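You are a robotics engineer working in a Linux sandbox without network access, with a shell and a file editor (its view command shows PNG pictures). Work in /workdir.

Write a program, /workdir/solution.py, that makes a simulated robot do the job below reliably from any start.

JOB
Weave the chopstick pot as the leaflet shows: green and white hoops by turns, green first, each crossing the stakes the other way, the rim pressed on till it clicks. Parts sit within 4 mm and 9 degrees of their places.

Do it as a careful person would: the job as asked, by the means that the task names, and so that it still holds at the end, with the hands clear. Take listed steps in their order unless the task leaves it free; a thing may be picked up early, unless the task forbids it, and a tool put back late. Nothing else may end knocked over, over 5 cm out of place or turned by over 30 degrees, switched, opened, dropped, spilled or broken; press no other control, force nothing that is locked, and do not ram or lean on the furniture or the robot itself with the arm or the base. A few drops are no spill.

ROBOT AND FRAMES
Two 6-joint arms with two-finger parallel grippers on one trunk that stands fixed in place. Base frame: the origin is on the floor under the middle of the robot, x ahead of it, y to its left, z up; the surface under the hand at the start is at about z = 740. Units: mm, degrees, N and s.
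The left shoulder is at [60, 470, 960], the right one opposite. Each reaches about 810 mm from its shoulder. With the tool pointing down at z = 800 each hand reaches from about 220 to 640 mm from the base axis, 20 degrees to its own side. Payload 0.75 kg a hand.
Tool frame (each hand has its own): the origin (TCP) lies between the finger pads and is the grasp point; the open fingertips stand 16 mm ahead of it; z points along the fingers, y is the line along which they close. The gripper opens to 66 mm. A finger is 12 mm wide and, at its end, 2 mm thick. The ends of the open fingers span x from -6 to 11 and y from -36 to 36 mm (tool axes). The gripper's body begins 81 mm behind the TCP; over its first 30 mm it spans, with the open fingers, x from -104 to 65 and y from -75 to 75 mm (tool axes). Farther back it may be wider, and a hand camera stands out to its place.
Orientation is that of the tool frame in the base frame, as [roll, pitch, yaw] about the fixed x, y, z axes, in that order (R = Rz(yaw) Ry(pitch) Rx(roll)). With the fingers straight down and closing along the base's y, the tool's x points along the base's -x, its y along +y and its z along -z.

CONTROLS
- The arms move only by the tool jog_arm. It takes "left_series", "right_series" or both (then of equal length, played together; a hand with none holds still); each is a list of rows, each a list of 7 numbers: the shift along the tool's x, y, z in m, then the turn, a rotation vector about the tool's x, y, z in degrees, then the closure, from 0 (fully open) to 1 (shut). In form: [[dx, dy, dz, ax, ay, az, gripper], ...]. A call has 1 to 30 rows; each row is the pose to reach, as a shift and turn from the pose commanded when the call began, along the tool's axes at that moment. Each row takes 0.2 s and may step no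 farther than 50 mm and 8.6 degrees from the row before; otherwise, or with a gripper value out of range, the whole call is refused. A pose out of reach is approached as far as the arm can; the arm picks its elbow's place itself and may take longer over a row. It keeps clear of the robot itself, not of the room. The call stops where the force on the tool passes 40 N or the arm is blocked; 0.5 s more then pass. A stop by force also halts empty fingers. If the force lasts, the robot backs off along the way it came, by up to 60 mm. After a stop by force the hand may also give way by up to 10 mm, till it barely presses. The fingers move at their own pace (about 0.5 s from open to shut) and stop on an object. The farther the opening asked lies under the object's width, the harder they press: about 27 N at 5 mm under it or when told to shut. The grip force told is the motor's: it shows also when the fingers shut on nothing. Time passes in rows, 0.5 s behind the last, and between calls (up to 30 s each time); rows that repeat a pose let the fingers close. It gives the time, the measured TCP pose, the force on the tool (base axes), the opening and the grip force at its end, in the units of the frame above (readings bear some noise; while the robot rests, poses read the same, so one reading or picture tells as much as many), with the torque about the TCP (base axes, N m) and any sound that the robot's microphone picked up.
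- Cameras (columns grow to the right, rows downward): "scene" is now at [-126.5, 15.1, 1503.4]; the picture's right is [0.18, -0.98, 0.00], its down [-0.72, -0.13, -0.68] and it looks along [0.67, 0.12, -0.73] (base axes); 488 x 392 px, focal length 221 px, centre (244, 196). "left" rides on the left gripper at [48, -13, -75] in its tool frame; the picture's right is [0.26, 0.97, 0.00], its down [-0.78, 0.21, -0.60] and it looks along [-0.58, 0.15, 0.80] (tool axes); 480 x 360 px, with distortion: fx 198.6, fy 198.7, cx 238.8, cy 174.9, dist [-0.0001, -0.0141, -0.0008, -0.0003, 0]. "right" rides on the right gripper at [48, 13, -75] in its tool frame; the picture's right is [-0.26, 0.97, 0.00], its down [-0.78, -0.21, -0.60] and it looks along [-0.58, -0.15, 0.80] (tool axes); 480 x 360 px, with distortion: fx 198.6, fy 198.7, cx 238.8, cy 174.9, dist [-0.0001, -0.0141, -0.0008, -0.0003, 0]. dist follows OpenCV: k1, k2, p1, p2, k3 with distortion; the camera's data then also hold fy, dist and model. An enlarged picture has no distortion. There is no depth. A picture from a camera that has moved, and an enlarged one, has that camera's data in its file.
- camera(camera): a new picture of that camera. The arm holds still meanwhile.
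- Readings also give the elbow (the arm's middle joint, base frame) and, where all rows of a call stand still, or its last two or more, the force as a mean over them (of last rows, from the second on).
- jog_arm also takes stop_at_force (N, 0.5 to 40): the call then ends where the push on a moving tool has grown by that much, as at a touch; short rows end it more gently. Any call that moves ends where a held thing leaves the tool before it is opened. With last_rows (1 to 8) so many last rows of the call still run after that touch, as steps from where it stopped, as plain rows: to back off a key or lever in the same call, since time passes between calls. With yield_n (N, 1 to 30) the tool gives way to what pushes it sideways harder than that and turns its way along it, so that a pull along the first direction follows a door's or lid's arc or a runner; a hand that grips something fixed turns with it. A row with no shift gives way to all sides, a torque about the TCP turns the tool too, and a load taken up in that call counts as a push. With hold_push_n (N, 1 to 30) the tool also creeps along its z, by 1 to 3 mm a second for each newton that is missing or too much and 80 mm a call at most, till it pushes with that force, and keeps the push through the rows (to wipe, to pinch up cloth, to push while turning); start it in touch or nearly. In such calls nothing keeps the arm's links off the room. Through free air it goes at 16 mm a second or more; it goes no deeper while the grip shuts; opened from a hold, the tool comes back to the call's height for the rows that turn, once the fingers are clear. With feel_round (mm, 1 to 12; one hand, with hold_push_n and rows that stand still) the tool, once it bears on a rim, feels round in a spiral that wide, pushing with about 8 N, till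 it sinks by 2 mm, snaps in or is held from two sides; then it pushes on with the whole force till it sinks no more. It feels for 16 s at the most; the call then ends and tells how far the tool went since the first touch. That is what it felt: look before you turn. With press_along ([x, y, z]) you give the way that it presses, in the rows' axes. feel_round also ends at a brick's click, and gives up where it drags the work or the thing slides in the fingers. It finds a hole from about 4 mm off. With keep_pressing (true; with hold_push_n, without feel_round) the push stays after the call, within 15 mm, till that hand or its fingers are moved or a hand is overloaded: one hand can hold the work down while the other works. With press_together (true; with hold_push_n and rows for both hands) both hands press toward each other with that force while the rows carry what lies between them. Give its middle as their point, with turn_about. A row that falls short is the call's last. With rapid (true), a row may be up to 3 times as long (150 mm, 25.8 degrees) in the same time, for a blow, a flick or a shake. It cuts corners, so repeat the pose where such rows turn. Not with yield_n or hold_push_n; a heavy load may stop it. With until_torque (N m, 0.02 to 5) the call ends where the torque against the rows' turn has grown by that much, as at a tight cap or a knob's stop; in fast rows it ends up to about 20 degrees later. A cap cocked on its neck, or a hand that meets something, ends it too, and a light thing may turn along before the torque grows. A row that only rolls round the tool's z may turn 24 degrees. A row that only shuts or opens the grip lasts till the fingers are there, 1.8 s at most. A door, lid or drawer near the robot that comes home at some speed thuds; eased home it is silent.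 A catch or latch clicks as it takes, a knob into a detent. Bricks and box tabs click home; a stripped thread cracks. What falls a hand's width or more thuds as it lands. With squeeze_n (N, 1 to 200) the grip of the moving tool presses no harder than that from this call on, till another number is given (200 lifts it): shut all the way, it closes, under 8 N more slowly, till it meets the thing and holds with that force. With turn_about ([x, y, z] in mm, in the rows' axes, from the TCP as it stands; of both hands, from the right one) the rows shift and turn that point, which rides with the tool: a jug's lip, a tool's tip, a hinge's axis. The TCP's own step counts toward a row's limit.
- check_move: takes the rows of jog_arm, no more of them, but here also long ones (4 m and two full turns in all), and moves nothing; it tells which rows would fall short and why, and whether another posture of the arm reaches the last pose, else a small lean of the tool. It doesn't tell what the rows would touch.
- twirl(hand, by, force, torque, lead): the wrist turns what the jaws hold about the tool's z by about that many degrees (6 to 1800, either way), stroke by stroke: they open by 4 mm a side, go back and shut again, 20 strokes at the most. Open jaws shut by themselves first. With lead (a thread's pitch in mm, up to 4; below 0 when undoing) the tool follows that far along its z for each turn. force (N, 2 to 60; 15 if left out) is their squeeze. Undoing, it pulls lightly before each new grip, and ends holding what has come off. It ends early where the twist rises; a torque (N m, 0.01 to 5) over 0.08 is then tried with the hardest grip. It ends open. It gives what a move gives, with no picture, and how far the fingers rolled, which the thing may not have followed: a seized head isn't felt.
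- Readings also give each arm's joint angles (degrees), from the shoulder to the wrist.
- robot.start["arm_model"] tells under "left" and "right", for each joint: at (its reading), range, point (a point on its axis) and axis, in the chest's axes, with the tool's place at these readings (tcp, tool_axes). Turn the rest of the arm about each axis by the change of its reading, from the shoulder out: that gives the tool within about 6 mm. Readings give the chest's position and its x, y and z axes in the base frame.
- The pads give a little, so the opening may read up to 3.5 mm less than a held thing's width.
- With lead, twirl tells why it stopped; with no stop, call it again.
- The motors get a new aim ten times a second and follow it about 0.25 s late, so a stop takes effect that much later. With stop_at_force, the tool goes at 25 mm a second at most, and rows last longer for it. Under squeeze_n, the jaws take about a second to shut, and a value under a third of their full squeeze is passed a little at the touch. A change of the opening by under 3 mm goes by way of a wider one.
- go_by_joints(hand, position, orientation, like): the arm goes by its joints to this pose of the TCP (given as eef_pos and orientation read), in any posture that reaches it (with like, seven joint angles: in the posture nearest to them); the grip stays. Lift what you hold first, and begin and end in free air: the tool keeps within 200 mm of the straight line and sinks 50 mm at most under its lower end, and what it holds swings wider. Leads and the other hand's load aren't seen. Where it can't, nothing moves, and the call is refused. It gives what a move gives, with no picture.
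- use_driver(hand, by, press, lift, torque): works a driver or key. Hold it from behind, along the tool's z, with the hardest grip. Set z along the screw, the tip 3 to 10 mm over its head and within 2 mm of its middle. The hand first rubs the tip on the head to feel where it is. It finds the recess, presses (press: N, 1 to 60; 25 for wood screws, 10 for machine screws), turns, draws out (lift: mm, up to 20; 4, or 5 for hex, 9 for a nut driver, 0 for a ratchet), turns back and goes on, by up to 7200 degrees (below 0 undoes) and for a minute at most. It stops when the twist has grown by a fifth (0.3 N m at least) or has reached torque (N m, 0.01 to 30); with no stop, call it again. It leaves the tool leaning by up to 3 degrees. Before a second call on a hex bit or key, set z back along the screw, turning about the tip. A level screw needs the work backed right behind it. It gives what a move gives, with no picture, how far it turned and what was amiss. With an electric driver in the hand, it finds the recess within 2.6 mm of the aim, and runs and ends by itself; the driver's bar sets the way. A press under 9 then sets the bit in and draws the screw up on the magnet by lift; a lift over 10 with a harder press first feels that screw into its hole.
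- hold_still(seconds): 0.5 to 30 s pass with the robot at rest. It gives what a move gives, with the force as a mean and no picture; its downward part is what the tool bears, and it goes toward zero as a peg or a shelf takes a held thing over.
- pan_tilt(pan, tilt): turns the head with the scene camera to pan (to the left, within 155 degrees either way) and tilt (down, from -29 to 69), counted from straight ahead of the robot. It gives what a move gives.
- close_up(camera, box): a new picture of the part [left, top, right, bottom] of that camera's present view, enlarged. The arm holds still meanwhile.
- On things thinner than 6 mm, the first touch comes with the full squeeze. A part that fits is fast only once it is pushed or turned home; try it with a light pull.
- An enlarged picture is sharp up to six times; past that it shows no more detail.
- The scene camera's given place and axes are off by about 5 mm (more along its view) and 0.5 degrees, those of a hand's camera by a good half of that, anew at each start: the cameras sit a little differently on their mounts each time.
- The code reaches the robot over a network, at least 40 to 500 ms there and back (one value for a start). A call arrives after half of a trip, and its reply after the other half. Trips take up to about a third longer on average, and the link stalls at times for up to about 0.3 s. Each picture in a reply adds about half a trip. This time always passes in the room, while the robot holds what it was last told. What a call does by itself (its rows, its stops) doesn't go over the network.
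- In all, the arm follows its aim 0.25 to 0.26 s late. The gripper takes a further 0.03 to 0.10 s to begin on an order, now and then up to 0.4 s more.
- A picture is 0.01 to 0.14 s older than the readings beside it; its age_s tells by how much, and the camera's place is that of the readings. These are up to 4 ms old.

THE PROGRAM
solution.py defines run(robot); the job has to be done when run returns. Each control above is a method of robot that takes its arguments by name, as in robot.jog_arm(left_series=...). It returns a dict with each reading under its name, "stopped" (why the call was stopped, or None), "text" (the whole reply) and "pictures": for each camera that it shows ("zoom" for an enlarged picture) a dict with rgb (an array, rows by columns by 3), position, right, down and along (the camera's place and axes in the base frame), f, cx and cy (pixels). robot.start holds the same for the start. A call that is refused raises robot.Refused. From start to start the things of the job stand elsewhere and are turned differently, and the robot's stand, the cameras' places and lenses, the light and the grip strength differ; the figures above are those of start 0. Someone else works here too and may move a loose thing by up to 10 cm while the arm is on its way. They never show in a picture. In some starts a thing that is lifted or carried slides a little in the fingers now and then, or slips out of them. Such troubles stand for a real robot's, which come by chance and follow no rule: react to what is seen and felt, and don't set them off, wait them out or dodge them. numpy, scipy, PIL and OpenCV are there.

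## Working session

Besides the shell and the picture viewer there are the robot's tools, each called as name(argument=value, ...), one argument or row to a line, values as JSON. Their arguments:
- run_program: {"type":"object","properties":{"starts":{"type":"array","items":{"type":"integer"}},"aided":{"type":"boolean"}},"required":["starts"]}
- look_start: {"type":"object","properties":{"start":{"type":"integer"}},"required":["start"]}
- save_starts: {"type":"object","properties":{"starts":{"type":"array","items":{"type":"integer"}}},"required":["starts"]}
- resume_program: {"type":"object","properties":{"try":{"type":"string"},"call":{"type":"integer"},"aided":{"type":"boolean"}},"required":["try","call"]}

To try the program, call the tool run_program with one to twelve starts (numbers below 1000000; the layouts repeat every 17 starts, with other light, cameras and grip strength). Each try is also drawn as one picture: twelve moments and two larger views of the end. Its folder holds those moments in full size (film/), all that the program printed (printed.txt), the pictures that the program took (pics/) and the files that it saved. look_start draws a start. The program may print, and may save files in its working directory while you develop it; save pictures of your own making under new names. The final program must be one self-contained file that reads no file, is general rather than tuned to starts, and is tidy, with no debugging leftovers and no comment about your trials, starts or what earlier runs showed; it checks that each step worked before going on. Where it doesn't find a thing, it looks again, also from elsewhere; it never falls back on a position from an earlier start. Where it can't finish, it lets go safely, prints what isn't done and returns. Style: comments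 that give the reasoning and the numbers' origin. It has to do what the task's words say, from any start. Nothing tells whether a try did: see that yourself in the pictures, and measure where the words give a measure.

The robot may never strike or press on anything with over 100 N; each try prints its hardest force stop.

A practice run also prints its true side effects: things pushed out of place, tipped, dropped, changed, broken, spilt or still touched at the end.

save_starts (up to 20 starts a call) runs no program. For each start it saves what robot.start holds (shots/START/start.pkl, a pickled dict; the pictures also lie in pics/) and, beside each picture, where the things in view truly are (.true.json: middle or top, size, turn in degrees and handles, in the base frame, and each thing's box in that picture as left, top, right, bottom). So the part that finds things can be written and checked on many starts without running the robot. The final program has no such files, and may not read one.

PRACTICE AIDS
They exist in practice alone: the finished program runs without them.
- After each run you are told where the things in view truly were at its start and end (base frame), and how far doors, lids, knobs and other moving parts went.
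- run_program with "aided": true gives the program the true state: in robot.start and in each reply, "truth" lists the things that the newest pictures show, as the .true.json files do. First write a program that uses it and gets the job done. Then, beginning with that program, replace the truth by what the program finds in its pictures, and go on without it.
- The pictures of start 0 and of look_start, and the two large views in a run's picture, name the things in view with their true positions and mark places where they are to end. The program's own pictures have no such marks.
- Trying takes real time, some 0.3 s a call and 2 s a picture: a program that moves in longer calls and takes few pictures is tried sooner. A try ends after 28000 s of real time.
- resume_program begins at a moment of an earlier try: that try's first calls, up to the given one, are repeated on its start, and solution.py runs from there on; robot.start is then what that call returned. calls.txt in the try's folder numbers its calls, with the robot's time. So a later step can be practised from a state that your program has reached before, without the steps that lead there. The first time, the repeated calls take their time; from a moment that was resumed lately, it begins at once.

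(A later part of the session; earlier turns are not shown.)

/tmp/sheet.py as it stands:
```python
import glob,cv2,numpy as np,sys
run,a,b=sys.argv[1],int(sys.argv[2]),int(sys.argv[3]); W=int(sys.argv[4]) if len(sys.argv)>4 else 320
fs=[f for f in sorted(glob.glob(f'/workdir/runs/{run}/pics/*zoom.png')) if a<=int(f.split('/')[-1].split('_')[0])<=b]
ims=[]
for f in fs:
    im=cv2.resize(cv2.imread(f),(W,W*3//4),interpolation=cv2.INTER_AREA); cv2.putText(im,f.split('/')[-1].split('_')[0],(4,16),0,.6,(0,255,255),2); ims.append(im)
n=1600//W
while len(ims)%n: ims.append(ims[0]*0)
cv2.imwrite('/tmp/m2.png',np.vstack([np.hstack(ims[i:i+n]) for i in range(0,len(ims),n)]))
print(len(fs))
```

```bash
cd /workdir; sed -n 1,480p src/e_job.py
```

```text
# ---------------------------------------------------------------- the job

# The leaflet's order, after the stakes.
WEAVE = [Green, White] * 4 + [Rim]
# Middles of the pictures that cover the table within the arms' reach, each 230 mm to all sides.
SPOTS = {'left': [(480, 150), (280, 230), (430, 500), (260, 560), (600, 480), (600, 180), (430, 0),
                  (200, 200), (330, 60), (430, 340), (200, 400), (430, 620)],
         'right': [(430, -200), (260, -180), (600, -170), (430, -400), (260, -20), (260, -350), (600, -350)]}
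# A wall stands to the left of the table, at this y or farther, and 120 mm or more beyond any part.
WALL = 600
# With a stake hanging straight, the left arm works well up to this far from its shoulder.
NEAR_ENOUGH = 525
# With its hand upright, it lifts a stake out of the rack up to this far from there.
STAKE_REACH = 570


def cheapest(options, what):
    """The rest of the option (cost, ...) that costs least."""
    best = min(options, key=lambda option: option[0], default=(np.inf,))
    if best[0] == np.inf:
        raise Lost(f'no way to {what}')
    return best[1:]


class Job:
    """What is known of the table and the pot, and the steps that lead on from there.

    The left arm builds the pot. The right one brings it what lies out of its reach.
    """

    def __init__(self, robot):
        self.arms = self.left, self.right = Arm(robot, 'left'), Arm(robot, 'right')
        self.busy = self.left
        self.pot, self.rack, self.rings = Pot(), Rack(range(8)), []
        self.spots = [(arm, xy) for arm in self.arms for xy in SPOTS[arm.name]]
        self.ready = self.surveyed = self.shaken = self.ferrying = self.done = False
        # The thing that has gone missing, the hand's pose that this step is after, and those that failed.
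        self.sought, self.attempt, self.failed = None, None, []
        # Places that are surely on the table, the one that the foot is to be dragged to, and where the rack was slid from.
        self.places = self.goal = self.home = None
        # How far a stake lands from where it was poised; learnt from every miss.
        self.drift = None
        # Where round the pot the last hoop was let go, till it is seen in its place; the hoops that never were.
        self.loose, self.unseen = None, []

    @property
    def things(self):
        return [thing for thing in (self.pot, self.rack, *self.rings) if thing.pose is not None]

    @property
    def progress(self):
        return len(self.pot.filled) + len(self.pot.rings)

    def step(self):
        holding, self.attempt = [arm for arm in self.arms if arm.held], None
        if self.shaken:
            self.busy.recover()
            self.shaken = False
        elif not self.ready:
            self.get_ready()
        elif self.sought:
            self.seek(self.sought)
        elif not self.surveyed:
            self.survey()
        elif holding:
            arm, = holding
            if isinstance(arm.held, Stake):
                self.plant()
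            elif not self.ferrying:
                self.weave()
            else:
                self.lay_down(arm)
        elif self.loose is not None:
            self.settle()
        elif not self.pot.filled and self.left.distance(self.pot.pose) > NEAR_ENOUGH:
            self.fetch_foot()
        elif len(self.pot.filled) < 8:
            self.take_stake()
        elif self.home is not None:
            self.return_rack()
        elif len(self.pot.rings) < len(WEAVE):
            self.take_next_ring()
        else:
            self.press_rim()

    def heed(self, trouble):
        """Sets the next steps on putting a trouble right."""
        self.shaken = True
        if isinstance(trouble, Lost):
            self.sought, self.surveyed = trouble.thing, self.surveyed and trouble.thing is not None
        if isinstance(trouble, Slip):
            arm = self.busy
            thing, T, arm.held = arm.held, arm.tool @ arm.hold, None
            if isinstance(thing, Stake):
                if apart(T, self.rack.pose @ self.rack.seat(thing.slot)) < 15:
                    self.rack.filled.add(thing.slot)
            elif apart(T, self.pot.pose) < 10 and not self.ferrying:
                self.count_on(thing)
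            else:
                thing.pose, self.sought = thing.level(T), thing
                self.rings.append(thing)
        if self.attempt is not None:
            self.failed.append(self.attempt)
        # A ring that is still in the fingers is laid down, and gripped anew.
        self.ferrying = True

    # ---- looking

    def use(self, arm, thing=None):
        """Clears the table for one arm, which takes up the errors with which it last saw a thing."""
        if self.busy is not arm:
            self.busy.park()
        self.busy = arm
        arm.errors = (thing.errors if thing else {}).get(arm.name, arm.base[0])

    def look(self, arm, points):
        view = arm.look(points)
        return view.behind(app(view.tool @ arm.hold, piece) for piece in arm.held.pieces()) if arm.held else view

    def place(self, arm, thing, view, seen, again=False):
        """Takes a sighting as a thing's pose, in the one of its like turns that is nearest to the old."""
        if thing.pose is not None:
            turn = heading((inv(seen.pose) @ thing.pose)[:3, 0])
            seen = seen._replace(pose=seen.pose @ spin(turn - wrap(turn, thing.period)))
        old = thing.pose  #D
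        thing.pose = arm.calibrate(view, seen, thing.top, again)
        thing.errors[arm.name] = arm.errors
        log('    see', arm.name, thing.name, six(thing.pose), 'moved', old is not None and six(inv(old) @ seen.pose), round(seen.share, 2), arm.errors[:6])  #D

    def see(self, arm, thing, again=False):
        """Measures a thing from where the hand is."""
        view = self.look(arm, thing.around(10))
        seen = thing.measure(view, thing.pose)
        rec('see', view, T=seen.pose, T0=thing.pose, thing=copy.deepcopy(thing), share=seen.share)  #D
        if not thing.sure(seen):
            view = self.look(arm, thing.around(55))
            seen = next(iter(thing.find(view, thing.pose, 40)), None)
            rec('refind', view, T=seen and seen.pose, T0=thing.pose, thing=copy.deepcopy(thing))  #D
            if seen is None:
                raise Lost(f'the {thing.name} is not where it was', thing)
        self.place(arm, thing, view, seen, again)
        view.pose = arm.camera(view.q, arm.errors)
        return view

    def confirm(self, measure, least):
        """Whether a part is seen in its place on the pot, from where the hand is or else from two other sides."""
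        arm, pot = self.left, self.pot
        for turn in (None, 0, 50):
            if turn is not None:
                arm.set_jaws(66)
                arm.travel(arm.vantage(raised(pot.pose, 70), 240, turn, lean=-20))
            if measure(self.see(arm, pot)).share > least:
                return True
        return False

    def see_held(self, arm):
        """Measures how the thing sits in the fingers. Returns whether it was seen there."""
        seen = arm.held.measure_held(arm, [app(self.pot.pose, solid) for solid in self.pot.cover()])
        log('    held', arm.held.name, six(inv(arm.hold) @ seen.pose), round(seen.share, 2), arm.opening)  #D
        if seen.share > .55:
            arm.hold = seen.pose
        return seen.share > .55

    def overlook(self, arm, xy):
        spot = level(xy, TABLE + 15)
        self.use(arm)
        arm.travel(arm.vantage(level((xy[0], min(xy[1], WALL - 140)), TABLE + 15), 420))
        view = self.look(arm, app(spot, circle(230, 0, 12)))
        rec('over', view, spot=spot, arm=arm.name)  #D
        return view, spot

    def get_ready(self):
        for arm in self.arms:
            arm.rise()
        self.study(self.right, White())
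        rights = self.hoops_between(self.right)
        self.study(self.left, Pot())
        self.match_waists(self.hoops_between(self.left), rights)
        self.ready, self.sought = True, None

    def study(self, arm, thing):
        """Finds the arm's errors by seeing one thing with the hand turned three ways."""
        mounted = False
        for xy in SPOTS[arm.name]:
            view, spot = self.overlook(arm, xy)
            if not mounted:
                mounted = arm.find_mount()
                view.pose = arm.camera(view.q, arm.errors)
            rims = Rim().find(view, spot, 230)
            found = [seen for seen in thing.find(view, spot, 230) if all(apart(seen.pose, rim.pose) > 50 for rim in rims)]
            if found and mounted:
                break
        else:
            raise Trouble(f'found no {thing.name}')
        thing.pose = thing.level(min(found, key=lambda seen: abs(arm.distance(seen.pose) - 430)).pose)
        for count, (turn, distance) in enumerate(((0, 300), (80, 260), (-80, 260), (0, 240))):
            # Aslant, because seen along its axis a ring looks the same whichever way it is tilted.
            arm.travel(arm.vantage(thing.pose, distance, turn, lean=-15))
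            self.see(arm, thing, again=count > 0)
        arm.keep_errors()
        log('studied', arm.name, arm.errors, np.sqrt(np.diag(arm.doubt)))  #D

    def hoops_between(self, arm):
        """Where an arm sees the white hoops that lie midway between the two."""
        view, spot = self.overlook(arm, (360, -40))
        return [arm.calibrate(view, seen, Hoop.top)[:2, 3] for seen in White().find(view, spot, 230)]

    def match_waists(self, lefts, rights):
        """Level things don't show an error at the waist, so the arms may place the same hoop 45 mm apart.

        The two errors (2 degrees or so) are set by least squares from the sightings (good to 8 mm).
        """
        known, told = np.eye(2) / 2 ** 2, np.zeros(2)
        for a, b in itertools.product(lefts, rights):
            if norm(a - b) < 55:
                slopes = np.stack([np.radians([[0, -1], [1, 0]]) @ (a - arm.shoulder[:2]) * arm.side for arm in self.arms], 1)
                known, told = known + slopes.T @ slopes / 8 ** 2, told + slopes.T @ (b - a) / 8 ** 2
                log('  pair', a, b - a)  #D
        log('waists', np.linalg.solve(known, told), len(lefts), len(rights))  #D
        for arm, turn in zip(self.arms, np.linalg.solve(known, told)):
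            arm.base[0][0] += turn

    def missing(self, found):
        """The kinds of which fewer have been found than the pot still needs."""
        have = [type(thing) for thing in found + self.pot.rings + [arm.held for arm in self.arms]]
        return [kind for kind in (Pot, Rack, Rim, Green, White) if have.count(kind) < max(1, WEAVE.count(kind))]

    def find_near(self, thing):
        """Whether a thing is seen round its old place, from one of three sides; someone may have moved it by 100 mm."""
        arm = self.left if isinstance(thing, Holder) else min(self.arms, key=lambda arm: arm.distance(thing.pose))
        self.use(arm)
        if not arm.held:
            arm.set_jaws(66)
        for turn, distance in ((0, 360), (50, 420), (-50, 420)):
            arm.travel(arm.vantage(level((thing.pose[0, 3], min(thing.pose[1, 3], WALL - 170)), thing.top), distance, turn))
            view = self.look(arm, thing.around(125))
            found = [seen for seen in thing.find(view, thing.pose, 125)
                     if all(other.room(seen.pose[:2, 3]) > 10 for other in self.things if other is not thing)]
            rec('seek', view, T=found[0].pose if found else None, T0=thing.pose, thing=copy.deepcopy(thing))  #D
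            if found:
                self.place(arm, thing, view, found[0])
                thing.pose = thing.level(thing.pose)
                return True
        return False

    def seek(self, thing):
        if self.find_near(thing):
            self.sought = None
            return
        if thing is self.pot and len(thing.rings) == len(WEAVE):
            # It was sought by its rim, which may have come off.
            thing.rings.pop()
            self.surveyed = False
        if isinstance(thing, Holder) and thing.filled:
            raise Lost(f'found no {thing.name}', thing)
        thing.pose = None
        raise Lost(f'the {thing.name} is nowhere near its old place')

    def survey(self):
        """Looks the table over, till everything is found."""
        found = [holder for holder in (self.pot, self.rack) if holder.pose is not None]
        spots = list(self.spots)
        while spots and self.missing(found):
            # The white hoops and the rim mostly lie to the right, the rest to the left.
            kinds = self.missing(found)
            side = self.left if {Pot, Rack, Green} & set(kinds) else self.right
            arm, xy = spots.pop(next((i for i, (arm, _) in enumerate(spots) if arm is side), 0))
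            view, spot = self.overlook(arm, xy)
            for kind in kinds:
                if arm is self.right and issubclass(kind, Holder):
                    continue
                for seen in {Pot: self.pot, Rack: self.rack}.get(kind, kind()).find(view, spot, 230):
                    # The rim comes first, as its edges can pass for a white hoop's.
                    if kind in self.missing(found) and all(other.room(seen.pose[:2, 3]) > 10 for other in found):
                        thing = {Pot: self.pot, Rack: self.rack}.get(kind, kind())
                        self.place(arm, thing, view, seen)
                        thing.pose = thing.level(thing.pose)
                        found.append(thing)
            # Half hidden by a finger, a seam in the table can pass for the rack's edge, so the rack gets a closer look.
            if Rack in kinds and self.rack in found and not self.find_near(self.rack):
                found.remove(self.rack)
                self.rack.pose = None
        self.rings = [thing for thing in found if isinstance(thing, Ring)]
        if self.missing(found):
            # A look-alike may have taken a thing's place, so next time other pictures come first.
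            self.spots.reverse()
            raise Lost(f'found no {self.missing(found)[0].name}')
        if self.places is None:
            self.chart()
        self.surveyed = True

    def chart(self):
        """Whatever lies between the parts is table, and so is what their inner halves cover (20 mm)."""
        hull = cv2.convexHull(np.float32([thing.pose[:2, 3] for thing in self.things]))
        grid = itertools.product(range(150, 800, 15), range(-500, 800, 15))
        self.places = np.array([xy for xy in grid if cv2.pointPolygonTest(hull, xy, True) > -20], float)

    # ---- planning

    def solids(self, but=None):
        return np.vstack([thing.solid() for thing in self.things if thing is not but])

    def strain(self, arm, T, opening, solids, least=8, lift=35):
        """How awkward a pose is: leaning, turned, stretched, near to things or tried in vain. Infinite if it can't be had."""
        if not (arm.reaches(T) and arm.reaches(raised(T, lift))):
            return np.inf
        room, q = clearance(T, opening, solids), arm.joints(T)
        if room < least or app(T, BODY)[:, 1].max() > max(WALL, self.places[:, 1].max() + 120):
            return np.inf
        # Within 30 mm and 14 degrees (a quarter in the axes) counts as the same pose.
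        tried = sum(apart(T, X) < 30 and abs(T - X)[:3, :3].max() < .25 for X in self.failed)
        stretch = max(0, 45 - q[2]) / 3 + 2 * max(0, q[1] - 65)
        return 180 - tilt(T) + abs(q[5]) / 15 + stretch + max(0, 3 * least - room) * 16 / least + 40 * tried

    def best_grip(self, arm, ring, T, holds, leans):
        """(cost, tool on the ring, ring in the tool) for a ring at pose T."""
        solids = self.solids(but=ring)
        return min(((self.strain(arm, T @ G, ring.opening, solids) + risk + 4 * (hold[1, 3] * arm.side * ring.side < 0), G, hold)
                    for lean in leans for risk, G, hold in ring.grips(holds, lean)), key=lambda option: option[0])

    def weaving_grip(self, ring, T):
        """Leaning by over 15 degrees, the camera would lose sight of the foot."""
        return self.best_grip(self.left, ring, T, ring.holds, (0, -8, 8, -15, 15))

    def best_place(self, arm, ring, hold):
        """(cost, pose) of a free place for a ring so held, where the left arm gets at it well."""
        others, solids = [thing for thing in self.things if thing is not ring], self.solids(but=ring)
        room = np.min([thing.room(self.places) for thing in others], 0) - ring.radius
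        # The hand needs 135 mm from the middle of the pot to come down beside its stakes.
        site = self.pot.pose[:2, 3] if self.pot.filled else self.goal
        off_pot = norm(self.places - site)
        room = np.min([room, off_line(self.places, self.pot.pose[:2, 3], site) - Pot.radius - ring.radius,
                       self.rack.room(self.places, self.berth) - ring.radius], 0)
        far, own = (norm(self.places - some.shoulder[:2]) for some in (self.left, arm))
        # The right arm leaves 15 mm more, as it has not seen the things round the place itself.
        tight = np.maximum(0, 30 + 15 * (arm is self.right) - room) + np.maximum(0, 170 - off_pot) / 4
        costs = np.maximum(0, abs(far - 430) - 110) / 2 + tight + own / 100
        costs[(room < 12) | (off_pot < 135) | (np.maximum(far, own) > 680) | (norm(self.places - ring.pose[:2, 3]) < 40)] = np.inf
        for i in np.argsort(costs)[:np.isfinite(costs).sum()]:
            T = level(self.places[i], ring.top)
            T = T @ spin(arm.bearing(T) - heading(hold[0, :2]))
            cost, T = min(((self.strain(arm, T @ spin(turn) @ inv(hold), ring.opening, solids), T @ spin(turn))
                           for turn in range(-120, 121, 20)), key=lambda option: option[0])
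            if cost < np.inf:
                # If the left arm can't weave it from there, it must at least be able to bring it nearer.
                onward = self.weaving_grip(ring, T)[0]
                if onward == np.inf and arm is self.right:
                    onward = 60 + self.best_grip(self.left, ring, T, ring.holds + ring.other_holds, (-20, -30))[0]
                if onward < np.inf:
                    return costs[i] + cost + onward, T
        return np.inf, None

    def ferries(self, ring):
        """Ways to take a ring up and lay it down elsewhere; the more the hand leans, the farther it gets."""
        for arm, lean in itertools.product(self.arms, (0, -12, -22, -30)):
            cost, G, hold = self.best_grip(arm, ring, ring.pose, ring.holds + ring.other_holds, [lean])
            if cost < np.inf:
                yield cost + self.best_place(arm, ring, hold)[0], self.take_ring, ring, arm, G, hold, True

    def approach(self, arm, thing, G, opening, height):
        """Looks at a thing from that high over the grip G. Returns whether the grip is still in reach.

        From afar, or by the other arm, a thing is placed a centimetre or two off; a plan may not survive that.
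        """
        self.attempt = thing.pose @ G
        self.use(arm, thing)
        arm.set_jaws(opening)
        arm.travel(arm.within(raised(self.attempt, height)))
        self.see(arm, thing)
        return arm.reaches(thing.pose @ G, spare=4)

    # ---- dragging

    def drag_goals(self, thing):
        """(cost, goal, rings in the way) for drawing a thing straight toward the left arm, the best first.

        A goal that is still too far is only a first stage.
        """
        start, now, berth = thing.pose[:2, 3], self.left.distance(thing.pose), self.berth
        holders = [holder for holder in (self.pot, self.rack) if holder is not thing]
        rings = [ring for ring in self.rings if ring is not thing]
        options = []
        for goal, distance in zip(self.places, norm(self.places - self.left.shoulder[:2])):
            path = np.linspace(start, goal, 16)
            # Beside the pot's stakes the hand needs 15 mm more.
            room = np.array([holder.room(path) - thing.radius for holder in holders])
            ends = all(end > 25 + 15 * (holder is self.pot) for holder, end in zip(holders, room[:, -1]))
            if 415 < distance < max(505, now - 50) and ends and all(room.min(1) > np.minimum(12, room[:, 0] - 1)):
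                rooms = [ring.room(path) - thing.radius for ring in rings]
                blockers = [ring for ring, room in zip(rings, rooms) if room.min() < min(10, room[0] - 1) or room[-1] < 30]
                tight = sum(max(0, 50 - room[-1]) for room in rooms if room[-1] >= 30)
                if apart(self.rack.pose, berth) > 15:
                    # The hand that slides the rack stands out beyond it by 50 mm.
                    tight += 5 * max(0, 55 + thing.radius - min(self.rack.room(goal), self.rack.room(goal, berth)))
                short = (distance > 505) * (400 + 3 * (distance - 505))
                options.append((150 * len(blockers) + norm(goal - start) + 2 * tight + short, goal, blockers))
        return sorted(options, key=lambda option: option[0])

    def plan_drag(self, thing, arm):
        """(cost, goal, the hand's pose on the thing, opening, rings in the way) for the best goal that the hand gets to."""
        solids = np.vstack([holder.solid() for holder in (self.pot, self.rack) if holder is not thing])
        start = thing.pose[:2, 3]
        # Pressing ahead of the middle, so that it trails and doesn't slew.
        hands = [(grip_at(level(start, thing.top, arm.bearing(thing.pose) + turn) @ pose([ahead, 0, 0]), 0, 0, lean)
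                  @ pose(TIP - HEEL), opening)
                 for ahead, opening in thing.touches for turn in range(-60, 61, 20) for lean in range(0, -46, -5)]
        hands = [hand for hand in hands if self.strain(arm, *hand, solids) < np.inf]
        for _, goal, blockers in self.drag_goals(thing):
            shifts = [pose([*(goal - start) * t, 0]) for t in (1, .75, .5, .25, 0)]
            costs = [(max(self.strain(arm, shift @ T, opening, solids) for shift in shifts), goal, T, opening, blockers)
                     for T, opening in hands if arm.reaches(shifts[0] @ T)]
            best = min(costs, key=lambda option: option[0], default=(np.inf,))
            if best[0] < np.inf:
                return best
        return np.inf, None, None, None, []

    def drag(self, thing, arm, goal, T, opening):
        """The fingertips press on a thing's top with 10 N and draw it along."""
        G = inv(thing.pose) @ T
        log('drag', thing.name, arm.name, thing.pose[:2, 3], goal, 'lean', 180 - tilt(T))  #D
        if not self.approach(arm, thing, G, opening, 35):
            return
        arm.move(raised(thing.pose @ G, 18), step=12)
        self.see(arm, thing)
        arm.touch(thing.pose @ G, 10)
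        start, shift = arm.tool, np.r_[goal - thing.pose[:2, 3], 0]
        log('  touch', six(inv(thing.pose @ G) @ start), arm.force)  #D
        path = [arm.joints(arm.within(pose(shift * t) @ start)) for t in np.linspace(0, 1, int(norm(shift) / 8) + 2)[1:]]
        arm.follow([q + arm.load(10, q) for q in path], free=False)
        log('  dragged', six(inv(pose(shift) @ thing.pose @ G) @ arm.tool), arm.force)  #D
        old, thing.errors = thing.pose, {}
        thing.pose = thing.level(pose((arm.tool - start)[:3, 3]) @ old)
        arm.move(arm.within(raised(arm.tool, 35)), step=12, free=False)
        self.seek(thing)
        if apart(thing.pose, old) < norm(shift) / 3:
            raise Trouble(f'the {thing.name} has not come along')

    def fetch_foot(self):
        """The foot is too wide to grip, so it is dragged, once the hoops are out of its way."""
        self.goal, T, opening, blockers = cheapest([self.plan_drag(self.pot, self.left)], 'bring the foot within reach')
        if blockers:
            return self.clear_away(blockers[0])
        self.drag(self.pot, self.left, self.goal, T, opening)

    def clear_away(self, ring):
        act, *details = cheapest(self.ferries(ring), f'move a {ring.name}')
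        act(*details)

    @property
    def berth(self):
        """Where the rack has to go: along its length till its last stake is 20 mm within reach, and home when empty."""
        rack = self.rack
        if not rack.filled:
            return rack.pose if self.home is None else pose((self.home - rack.pose)[:3, 3]) @ rack.pose
        along, across, _ = app(inv(rack.pose), self.left.shoulder)
        over = abs(along) + rack.slots[-1][0, 3] - np.sqrt(max(0, (STAKE_REACH - 20) ** 2 - across ** 2))
        return rack.pose @ pose([np.sign(along) * max(0, over), 0, 0])

    def rack_grip(self):
        """(cost, grip) for sliding the rack. The nearer to its middle it is held, the less it slews."""
        rack, berth = self.rack, self.berth
        others, own = self.solids(but=rack), app(inv(rack.pose), rack.solid())
        ends = [(T, np.vstack([others, app(T, own[own[:, 2] > 5])])) for T in (rack.pose, berth)]
        return min(((max(self.strain(self.left, T @ G, rack.opening, solids, least=5) for T, solids in ends)
                     + abs(G[0, 3]) / 10, G) for G in rack.grips), key=lambda option: option[0])

    def slide_rack(self):
        """Slides the rack over the table to its berth, once the hoops are out of its way."""
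        arm, rack = self.left, self.rack
        blockers = [ring for ring in self.rings if rack.room(ring.pose[:2, 3], self.berth) - ring.radius < 0]
        if blockers:
            return self.clear_away(blockers[0])
        G, = cheapest([self.rack_grip()], 'grip the rack')
        log('slide', six(rack.pose), six(self.berth), six(G))  #D
        if not self.approach(arm, rack, G, rack.opening, 70):
            return
        arm.move(raised(rack.pose @ G, 28), step=15)
        self.see(arm, rack)
        old, goal = rack.level(rack.pose), rack.level(self.berth)
        self.home = old if self.home is None else self.home
```

```bash
cd /workdir; sed -n 480,940p src/e_job.py
```

```text
        self.home = old if self.home is None else self.home
        arm.trim(raised(old @ G, 24), near=2)
        arm.move(old @ G, step=8)
        arm.grip(0)
        hold = inv(arm.tool) @ old
        log('  at', six(hold @ G), arm.opening, arm.force); rec('slide', arm.look(rack.around(20)))  #D
        if arm.opening > rack.least_opening:
            arm.move(goal @ inv(hold), step=7, free=False)
        log('  slid', six(inv(goal) @ arm.tool @ hold), arm.opening, arm.force); rec('slide', arm.look(rack.around(60)))  #D
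        rack.pose = rack.level(arm.tool @ hold)
        arm.grip(rack.opening)
        arm.move(arm.within(raised(arm.tool, 35)), step=12, free=False)
        self.seek(rack)
        if apart(rack.pose, goal) > 20:
            raise Trouble('the rack has not come along')

    def return_rack(self):
        """It counts as home within 15 mm; two sightings of the same place differ by up to 10."""
        if apart(self.rack.pose, self.home) > 15:
            self.slide_rack()
        else:
            self.home = None

    # ---- the stakes

    def best_slot(self, hold):
        """(cost, slot, turn) for a stake so held. Far slots come first, so no stake stands in the way in."""
        arm, pot, solids = self.left, self.pot, self.solids()
        options = []
        for k, turn in itertools.product(set(range(8)) - pot.filled, (0, 180)):
            T = pot.pose @ pot.seat(k) @ spin(turn) @ inv(hold)
            # A stake between the camera and the slot hides it.
            camera, mouth = (T @ self.left.mount)[:2, 3], (pot.pose @ pot.slots[k])[:2, 3]
            hidden = sum(off_line((pot.pose @ pot.slots[j])[:2, 3], mouth, camera) < 9 for j in pot.filled)
            cost = self.strain(arm, T, Stake.opening, solids, least=1.5, lift=45) + 15 * hidden
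            options.append((cost - arm.distance(pot.pose @ pot.slots[k]), k, turn))
        return min(options)

    def see_top(self, arm, T):
        view = arm.look(app(T, np.vstack([box(14, 14, 5), box(14, 14, -35)])))
        seen = Stake.measure_top(view, T); rec('top', view, T=seen.pose, kind='Stake', share=seen.share); log('    top', six(inv(T) @ seen.pose), round(seen.share, 2))  #D
        return Stake.measure_top(view, T)

    def take_stake(self):
        """The nearest comes first, so no stake stands in the way out."""
        arm, rack, solids = self.left, self.rack, self.solids(but=self.rack)
        if not rack.filled:
            raise Trouble('no stake is left in the rack')
        k = min(rack.filled, key=lambda k: arm.distance(rack.pose @ rack.seat(k)))
        cost, G = min(((self.strain(arm, rack.pose @ rack.seat(k) @ G, Stake.opening, solids) + self.best_slot(inv(G))[0], G)
                       for G in Stake.grips), key=lambda option: option[0])
        # A hand that leans by over 10 degrees tends to jam the stake in its slot, so the rack had better come nearer.
        if (cost == np.inf or tilt(G) < 170) and apart(rack.pose, self.berth) > 15 and self.rack_grip()[0] < np.inf:
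            return self.slide_rack()
        cheapest([(cost,)], 'grip a stake')
        self.attempt = rack.pose @ rack.seat(k) @ G
        log('take stake', k, 'lean', 180 - tilt(G), 10, arm.joints(self.attempt))  #D
        self.use(arm, rack)
        arm.set_jaws(66)
        arm.travel(arm.within(raised(self.attempt, 45)))
        self.see(arm, rack)
        top = rack.pose @ rack.seat(k)
        seen = self.see_top(arm, top)
        # Against another stake it doesn't show, but the open jaws allow for its sway.
        if seen.share > .6:
            top[:3, 3] += np.clip(seen.pose - top, -5, 5)[:3, 3]
        T = top @ G
        arm.set_jaws(Stake.opening)
        arm.move(raised(T, 28), step=15)
        arm.trim(raised(T, 28))
        arm.move(T, step=10)
        hold = inv(arm.tool) @ top
        log('  at', six(G @ hold))  #D
        arm.grip(0)
        if arm.opening < Stake.least_opening:
            arm.grip(Stake.opening)
            raise Lost('the fingers missed the stake', rack)
        # The pads centre it and square it.
        arm.held, arm.hold, arm.release = Stake(k), pose((hold - inv(G))[:3, 3] * [1, 0, 1]) @ inv(G), Stake.opening
        rack.filled.remove(k)
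        arm.move(raised(T, 35), step=10, free=False)
        log('  lifted', arm.opening)  #D
        self.check_grip(arm)

    def poise(self, goal, point, near, height, see_pot):
        """Hovers so that a point of the held thing will land within near of where goal() has it.

        The gears have play that the readings don't show, so only a picture after the last move counts.
        Returns where it will land.
        """
        arm = self.left
        for count in range(8):
            arm.trim(goal(), point, near, height)
            see_pot()
            aside, above = arm.miss(goal(), point)
            log('     poised', aside, above)  #D
            if norm(aside) < (1.2 + .1 * count) * near and abs(above - height) < 3:
                return aside
        raise Trouble(f'the {arm.held.name} cannot be brought over its place')

    def plant(self):
        """Sets the held stake into a slot, which takes it from 1.1 mm off at most.

        The stake bends rather than slides, so after a miss it is lifted and aimed anew.
        """
        arm, pot = self.left, self.pot
        cost, k, turn = self.best_slot(arm.hold)
        cheapest([(cost,)], 'reach a slot')
        log('plant', k, turn)  #D
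        if self.drift is None:
            # The arm gives outward as it sinks.
            self.drift = -.8 * way(arm.bearing(pot.pose))[:2]

        def goal(height, aside=(0, 0)):
            """The tool's pose with the stake's end that high over the slot's mouth."""
            return pose([*aside, 0]) @ pot.pose @ pot.slots[k] @ level((0, 0), Stake.length + height, turn) @ inv(arm.hold)

        def end():
            return app(arm.tool @ arm.hold, Stake.end) - (pot.pose @ pot.slots[k])[:3, 3]

        self.attempt = goal(-pot.depth)
        self.use(arm, pot)
        arm.travel(arm.within(raised(goal(0), arm.cruise - goal(0)[2, 3])))
        self.check_grip(arm)
        self.see(arm, pot)
        arm.travel(goal(14))
        self.see_held(arm)
        self.see(arm, pot)
        for _ in range(8):
            point = app(arm.hold, Stake.end)
            aimed = self.poise(lambda: goal(0, -self.drift), point, .7, 7, lambda: self.see(arm, pot)) - self.drift
            # The foot's top stops it at 0; the bevel of the mouth holds it at -2, till it is pushed harder.
            for depth in (8, 12):
                arm.sink(point, end()[2] + depth)
                self.see(arm, pot)
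                log('   sunk', end(), 'aimed', aimed, 'drift', self.drift, arm.force)  #D
                if not -3.5 < end()[2] < -1.3:
                    break
            if end()[2] < -3:
                arm.move(goal(2 - pot.depth), step=5, free=False)
                log('   in', end(), arm.force)  #D
                if end()[2] < -10:
                    break
            if self.see_held(arm):
                # The end lies where the camera's ray through it meets the top of the foot.
                ray = app(arm.tool @ arm.hold, Stake.end) - (arm.tool @ arm.mount)[:3, 3]
                landed = (end() - ray * end()[2] / ray[2])[:2]
                self.drift += .5 * np.clip(landed - aimed - self.drift, -3, 3)
                log('   blocked', end(), 'landed', landed)  #D
            arm.move(goal(12), step=8, free=False)
            self.check_grip(arm)
            self.see_held(arm)
        else:
            raise Trouble('the stake does not find its slot')
        for force in (10, 18):
            arm.press(force)
            log('   pressed', force, end(), arm.force)  #D
        if end()[2] > -15:
            raise Trouble('the stake does not go home')
        self.let_go(arm)
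        pot.filled.add(k)
        if not self.confirm(lambda view: self.see_top(arm, pot.pose @ pot.seat(k)), .5):
            pot.filled.remove(k)
            raise Trouble('the stake does not stand in its slot')

    def check_grip(self, arm):
        if arm.opening < arm.held.least_opening:
            raise Slip(f'the {arm.held.name} is not in the fingers')

    def let_go(self, arm):
        arm.held = None
        arm.grip(arm.release)
        arm.move(arm.within(raised(arm.tool, 40)), step=12, free=False)

    # ---- the rings

    def take_next_ring(self):
        """Takes the handiest one; if even that is awkward (a cost over 50), it may first be brought nearer."""
        rings = [ring for ring in self.rings if type(ring) is WEAVE[len(self.pot.rings)]]
        options = []
        for ring in rings:
            cost, G, hold = self.weaving_grip(ring, ring.pose)
            options.append((cost, self.take_ring, ring, self.left, G, hold, False))
        if min(option[0] for option in options) > 50:
            ring = min(rings, key=lambda ring: self.left.distance(ring.pose))
            options += self.ferries(ring)
            # The rim's wall is wide enough to press on; dragging it counts as much as a plain ferry.
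            for arm in self.arms if isinstance(ring, Rim) else ():
                cost, goal, T, opening, _ = self.plan_drag(ring, arm)
                options.append((cost + 60, self.drag, ring, arm, goal, T, opening))
        log('  options', [round(option[0], 0) for option in options])  #D
        act, *details = cheapest(options, f'take a {rings[0].name}')
        act(*details)

    def take_ring(self, ring, arm, G, hold, ferrying):
        log('take', ring.name, arm.name, ferrying, 'lean', 180 - tilt(G), arm.joints(ring.pose @ G))  #D
        if not self.approach(arm, ring, G, ring.opening, 70):
            return
        arm.move(raised(ring.pose @ G, ring.bite + 11), step=20)
        self.see(arm, ring)
        T = ring.pose @ G
        arm.trim(raised(T, ring.bite + 8))
        arm.move(T, step=8)
        log('  at', six(inv(arm.tool) @ T))  #D
        # Stretched out, the arm may stop 3 mm short; by the next time it has learnt that.
        for _ in range(2):
            if arm.miss(T, TIP)[1] > 1.5:
                arm.move(raised(T, 10), step=8)
                arm.move(T, step=8)
                log('  at', six(inv(arm.tool) @ T))  #D
        # The pads centre it along their closing axis.
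        arm.hold, arm.release = pose((inv(arm.tool) @ T)[:3, 3] * [1, 0, 1]) @ hold, ring.wall + 8
        arm.grip(0)
        arm.held, self.ferrying = ring, ferrying
        self.rings.remove(ring)
        arm.move(arm.within(raised(T, 45)), step=15, free=False)
        self.check_grip(arm)
        if not self.see_held(arm):
            if ring.find(arm.look(ring.around(45)), ring.pose, 30):
                raise Slip(f'the fingers missed the {ring.name}')
            self.check_ring(arm)

    def check_ring(self, arm):
        """A ring that isn't seen may yet hang askew in the fingers, so they open only at the table."""
        self.check_grip(arm)
        if not self.see_held(arm):
            raise Trouble(f'the {arm.held.name} is not seen in the fingers')

    def lay_down(self, arm):
        ring = arm.held
        place, = cheapest([self.best_place(arm, ring, arm.hold)], f'lay the {ring.name} down')
        log('lay down', six(place))  #D
        T = place @ inv(arm.hold)
        self.use(arm)
        arm.travel(arm.within(raised(T, 80)))
        arm.move(raised(T, 10), step=20)
        arm.move(T, step=5, free=False)
        log('  down', six(inv(T) @ arm.tool), arm.force)  #D
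        ring.pose, ring.errors = level((arm.tool @ arm.hold)[:2, 3], ring.top, heading(place[:3, 0])), {}
        self.rings.append(ring)
        self.let_go(arm)
        self.see(arm, ring)

    def weave(self):
        """Threads the held ring over the tips of the stakes, which take it from 2.4 mm off at most."""
        arm, pot, ring = self.left, self.pot, self.left.held
        n, solids = len(pot.rings), self.solids(but=pot)

        def goal(gap, turn):
            return pot.pose @ level((0, 0), pot.tips + ring.height + gap, turn) @ inv(arm.hold)

        def gaps():
            """Heights over the tips all round the ring's lower edge."""
            return app(inv(pot.pose) @ arm.tool @ arm.hold, circle(38, -ring.height, 8))[:, 2] - pot.tips

        def see_pot():
            if isinstance(ring, Hoop):
                self.see(arm, pot)
            else:
                pot.pose = pot.measure_past_rim(self.look(arm, pot.around(10)), in_full).pose

        def offset():  #D
            return six(inv(goal(0, turn) @ arm.hold) @ arm.tool @ arm.hold)  #D

        arm.heard = ''
        turn, = cheapest([(self.strain(arm, goal(0, turn), arm.release, solids, lift=25), turn)
                          for turn in range(45 * n, 45 * n + 360, max(ring.period, 30))], 'reach the pot')
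        self.attempt = goal(0, turn)
        log('weave', n, ring.name, turn, arm.joints(goal(0, turn)), 'side', arm.hold[:3, 3])  #D
        self.use(arm, pot)
        for _ in range(4):
            # To see the pot in full, the rim is held 85 mm to its side.
            aside = pose([0, 85 * np.sign(arm.hold[1, 3]) * isinstance(ring, Rim), 0])
            arm.travel(arm.within(goal(ring.hover + 21, turn) @ aside))
            self.see(arm, pot)
            in_full = pot.pose
            arm.move(goal(ring.hover + 7, turn), step=8 if isinstance(ring, Hoop) else 15, free=False)
            self.check_ring(arm)
            see_pot()
            point = app(arm.hold, [0, 0, -ring.height])
            self.poise(lambda: goal(0, turn), point, .8, ring.hover, see_pot)
            log('   poised', offset())  #D
            for depth in (5, 8):
                arm.sink(point, gaps().mean() + depth)
                log('   down', offset(), arm.force)  #D
                if isinstance(ring, Hoop):
                    see_pot()
                seen = self.see_held(arm)
                log('   seen', offset(), gaps().min(), gaps().max())  #D
                # A tip in the way stops the hand, or tilts the ring in the fingers.
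                if not seen or gaps().max() < -2.5 or np.ptp(gaps()) > 3.5:
                    break
            if seen and gaps().max() < -2.5 and np.ptp(gaps()) < 4.5:
                break
            arm.move(goal(ring.hover + 7, turn), step=8, free=False)
        else:
            raise Trouble(f'the {ring.name} does not go over the stakes')
        if isinstance(ring, Hoop):
            arm.sink(point, max(3, gaps().mean() + 12))
        log('   deep', offset(), arm.force)  #D
        self.count_on(ring)
        self.let_go(arm)

    def count_on(self, ring):
        self.pot.rings.append(ring)
        if isinstance(ring, Hoop):
            self.loose = heading(app(inv(self.pot.pose) @ self.left.tool, TIP))

    def settle(self):
        """A hoop slides down to its place by itself. If it has jammed askew, it is tamped, first where it was held."""
        pot, gap = self.pot, 22.5 + self.loose - self.loose % 45
        self.use(self.left, pot)
        for turn in (None, 0, 90, -90, 180):
            if turn is not None:
                self.tamp(gap + turn)
            # In its place two thirds of its outline are found, or more; askew, a half at most.
            if self.confirm(pot.measure_hoop, .6):
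                self.loose = None
                return
        ring, self.loose = pot.rings[-1], None
        ring.pose = pot.pose
        if self.find_near(ring):
            self.rings.append(pot.rings.pop())
        else:
            # It hasn't fallen off, so the next ring may yet bring it down.
            self.unseen.append(len(pot.rings))

    def tamp(self, gap):
        """Lowers the shut fingertips between two stakes. They fit in there by 15 mm, and stop short of a hoop in its place."""
        arm, pot = self.left, self.pot
        hold = spin(gap) @ pose([38, 0, max(pot.tips - 15, pot.last_place[2, 3] + 2)])
        G = min((grip_at(hold, 0, turn, 0) for turn in (0, 180)), key=lambda G: abs(arm.joints(pot.pose @ G)[5]))
        log('tamp', gap, arm.joints(pot.pose @ G))  #D
        if arm.reaches(raised(pot.pose @ G, 45)):
            arm.set_jaws(0)
            arm.travel(raised(pot.pose @ G, 45))
            self.see(arm, pot)
            arm.move(raised(pot.pose @ G, 28), step=12)
            arm.trim(raised(pot.pose @ G, 28))
            arm.move(pot.pose @ G, step=5, free=False)
            log('  tamped', six(inv(pot.pose @ G) @ arm.tool), arm.force)  #D
            arm.move(raised(pot.pose @ G, 45), step=12, free=False)

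    def press_rim(self):
        """Presses across the rim with the open fingertips, in the middle and to either side, harder by steps, till it clicks."""
        arm, pot = self.left, self.pot
        self.use(arm, pot)
        # Till it clicks it sits 3 mm above its place.
        top = upright(raised(pot.pose @ pot.last_place, 3))

        def hand(ahead):
            touch = level(top[:2, 3], top[2, 3], arm.bearing(top)) @ pose([ahead, 0, 0])
            poses = [grip_at(touch, 0, 0, lean) for lean in range(0, -31, -5)]
            return next((T for T in poses if arm.reaches(raised(T, 25))), poses[-1])

        arm.set_jaws(66)
        arm.travel(raised(hand(0), 25))
        top = self.see_rim(top)
        for force, ahead in itertools.product((10, 16, 22), (0, 12, -12)):
            if self.clicked:
                break
            arm.touch(hand(ahead), force)
            log('  press', force, ahead, six(inv(hand(ahead)) @ arm.tool), arm.force, arm.heard[-20:])  #D
            arm.move(raised(hand(ahead), 25), step=8, free=False)
            top = self.see_rim(top)
        if not self.clicked:
            self.lift_rim(top)
            raise Trouble('the rim has not clicked')
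        for turn in (0, 60):  #D
            arm.travel(arm.vantage(pot.pose @ pose([0, 0, 70]), 260, turn, lean=-35))  #D
            rec('woven', arm.look(pot.around(20)), thing=copy.deepcopy(pot))  #D
        self.done = True

    def see_rim(self, top):
        view = self.left.look(app(top, circle(55, 0)))
        seen = self.pot.rings[-1].measure(view, upright(top))
        rec('rim', view, T=seen.pose, kind='Rim', share=seen.share); log('  rim', six(inv(upright(top)) @ seen.pose), seen.share)  #D
        if seen.share < .5 or tilt(seen.pose) > 12:
            raise Lost('the rim is not where it was', self.pot)
        return seen.pose @ spin(heading((inv(seen.pose) @ top)[:3, 0]))

    def lift_rim(self, top):
        """A rim that won't click may have a tip beside its groove, so it is set on anew.

        The fingers take it midway between two stakes, so that they can't catch such a tip.
        """
        arm, rim, solids = self.left, self.pot.rings[-1], self.solids(but=self.pot)
        G, = cheapest([(self.strain(arm, top @ G, rim.opening, solids) + risk, G)
                       for lean in (0, -8) for risk, G, _ in rim.grips(rim.holds[1::2], lean)], 'grip the rim')
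        log('lift rim', arm.joints(top @ G), inv(G)[:3, 3])  #D
        arm.set_jaws(rim.opening)
        arm.travel(raised(top @ G, 35))
        T = self.see_rim(top) @ G
        arm.trim(raised(T, rim.bite + 8))
        arm.move(T, step=5, free=False)
        log('  at', six(inv(arm.tool) @ T))  #D
        arm.grip(0)
        arm.held, arm.hold, arm.release, self.ferrying = self.pot.rings.pop(), inv(G), rim.wall + 8, False
        arm.move(raised(T, 35), step=8, free=False)
        self.check_ring(arm)

    @property
    def clicked(self):
        return any(sound in self.left.heard for sound in ('click', 'snap'))

    # ---- the end

    def put_down(self, arm):
        """Frees the hand at the table, on the place with the most room that the arm reaches."""
        room = np.min([thing.room(self.places) for thing in self.things], 0)
        height = Stake.length if isinstance(arm.held, Stake) else arm.held.height
        for xy in self.places[np.argsort(-room)]:
            T = level(xy, TABLE + height)
            T = T @ spin(arm.bearing(T) - heading(arm.hold[0, :2])) @ inv(arm.hold)
            if arm.reaches(T):
                arm.travel(raised(T, 15))
                arm.move(T, step=5, free=False)
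                return self.let_go(arm)

    def finish(self):
        self.busy.recover()
        for arm in self.arms:
            if arm.held:
                self.use(arm)
                self.put_down(arm)
        self.busy.park()

    def report(self):
        doubts = ''.join(f' Hoop {n} was not seen in its place.' for n in self.unseen)
        if self.home is not None:
            doubts += ' The rack is not back in its place.'
        if self.done:
            return 'The pot is woven, and its rim has clicked.' + doubts
        stakes, hoops = 8 - len(self.pot.filled), max(0, 8 - len(self.pot.rings))
        return f'Not done: {stakes} stakes and {hoops} hoops are missing, and the rim is not pressed on.' + doubts


def run(robot):
    job = Job(robot)  #F
    job = make(robot)  #D
    # The most parts that have been on the pot; the steps taken since then, and those that failed.
    most = steps = troubles = 0
    while not job.done and steps < 60 and troubles < 8:
        try:
            checkpoint(job)  #D
            job.step()
        except (Trouble, robot.Refused) as trouble:
            log('TROUBLE', trouble)  #D
            print(f'Trying again: {trouble}.')
            job.heed(trouble)
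            troubles += 1
        steps += 1
        if job.progress > most:
            most, job.failed = job.progress, []
            steps = troubles = 0
    try:
        job.finish()
    except (Trouble, robot.Refused) as trouble:
        print(f'The hands are not clear: {trouble}.')
    print(job.report())
```

```bash
cd /workdir; python3 /tmp/sheet.py 036_start66 750 840 400
```

```text
27
```

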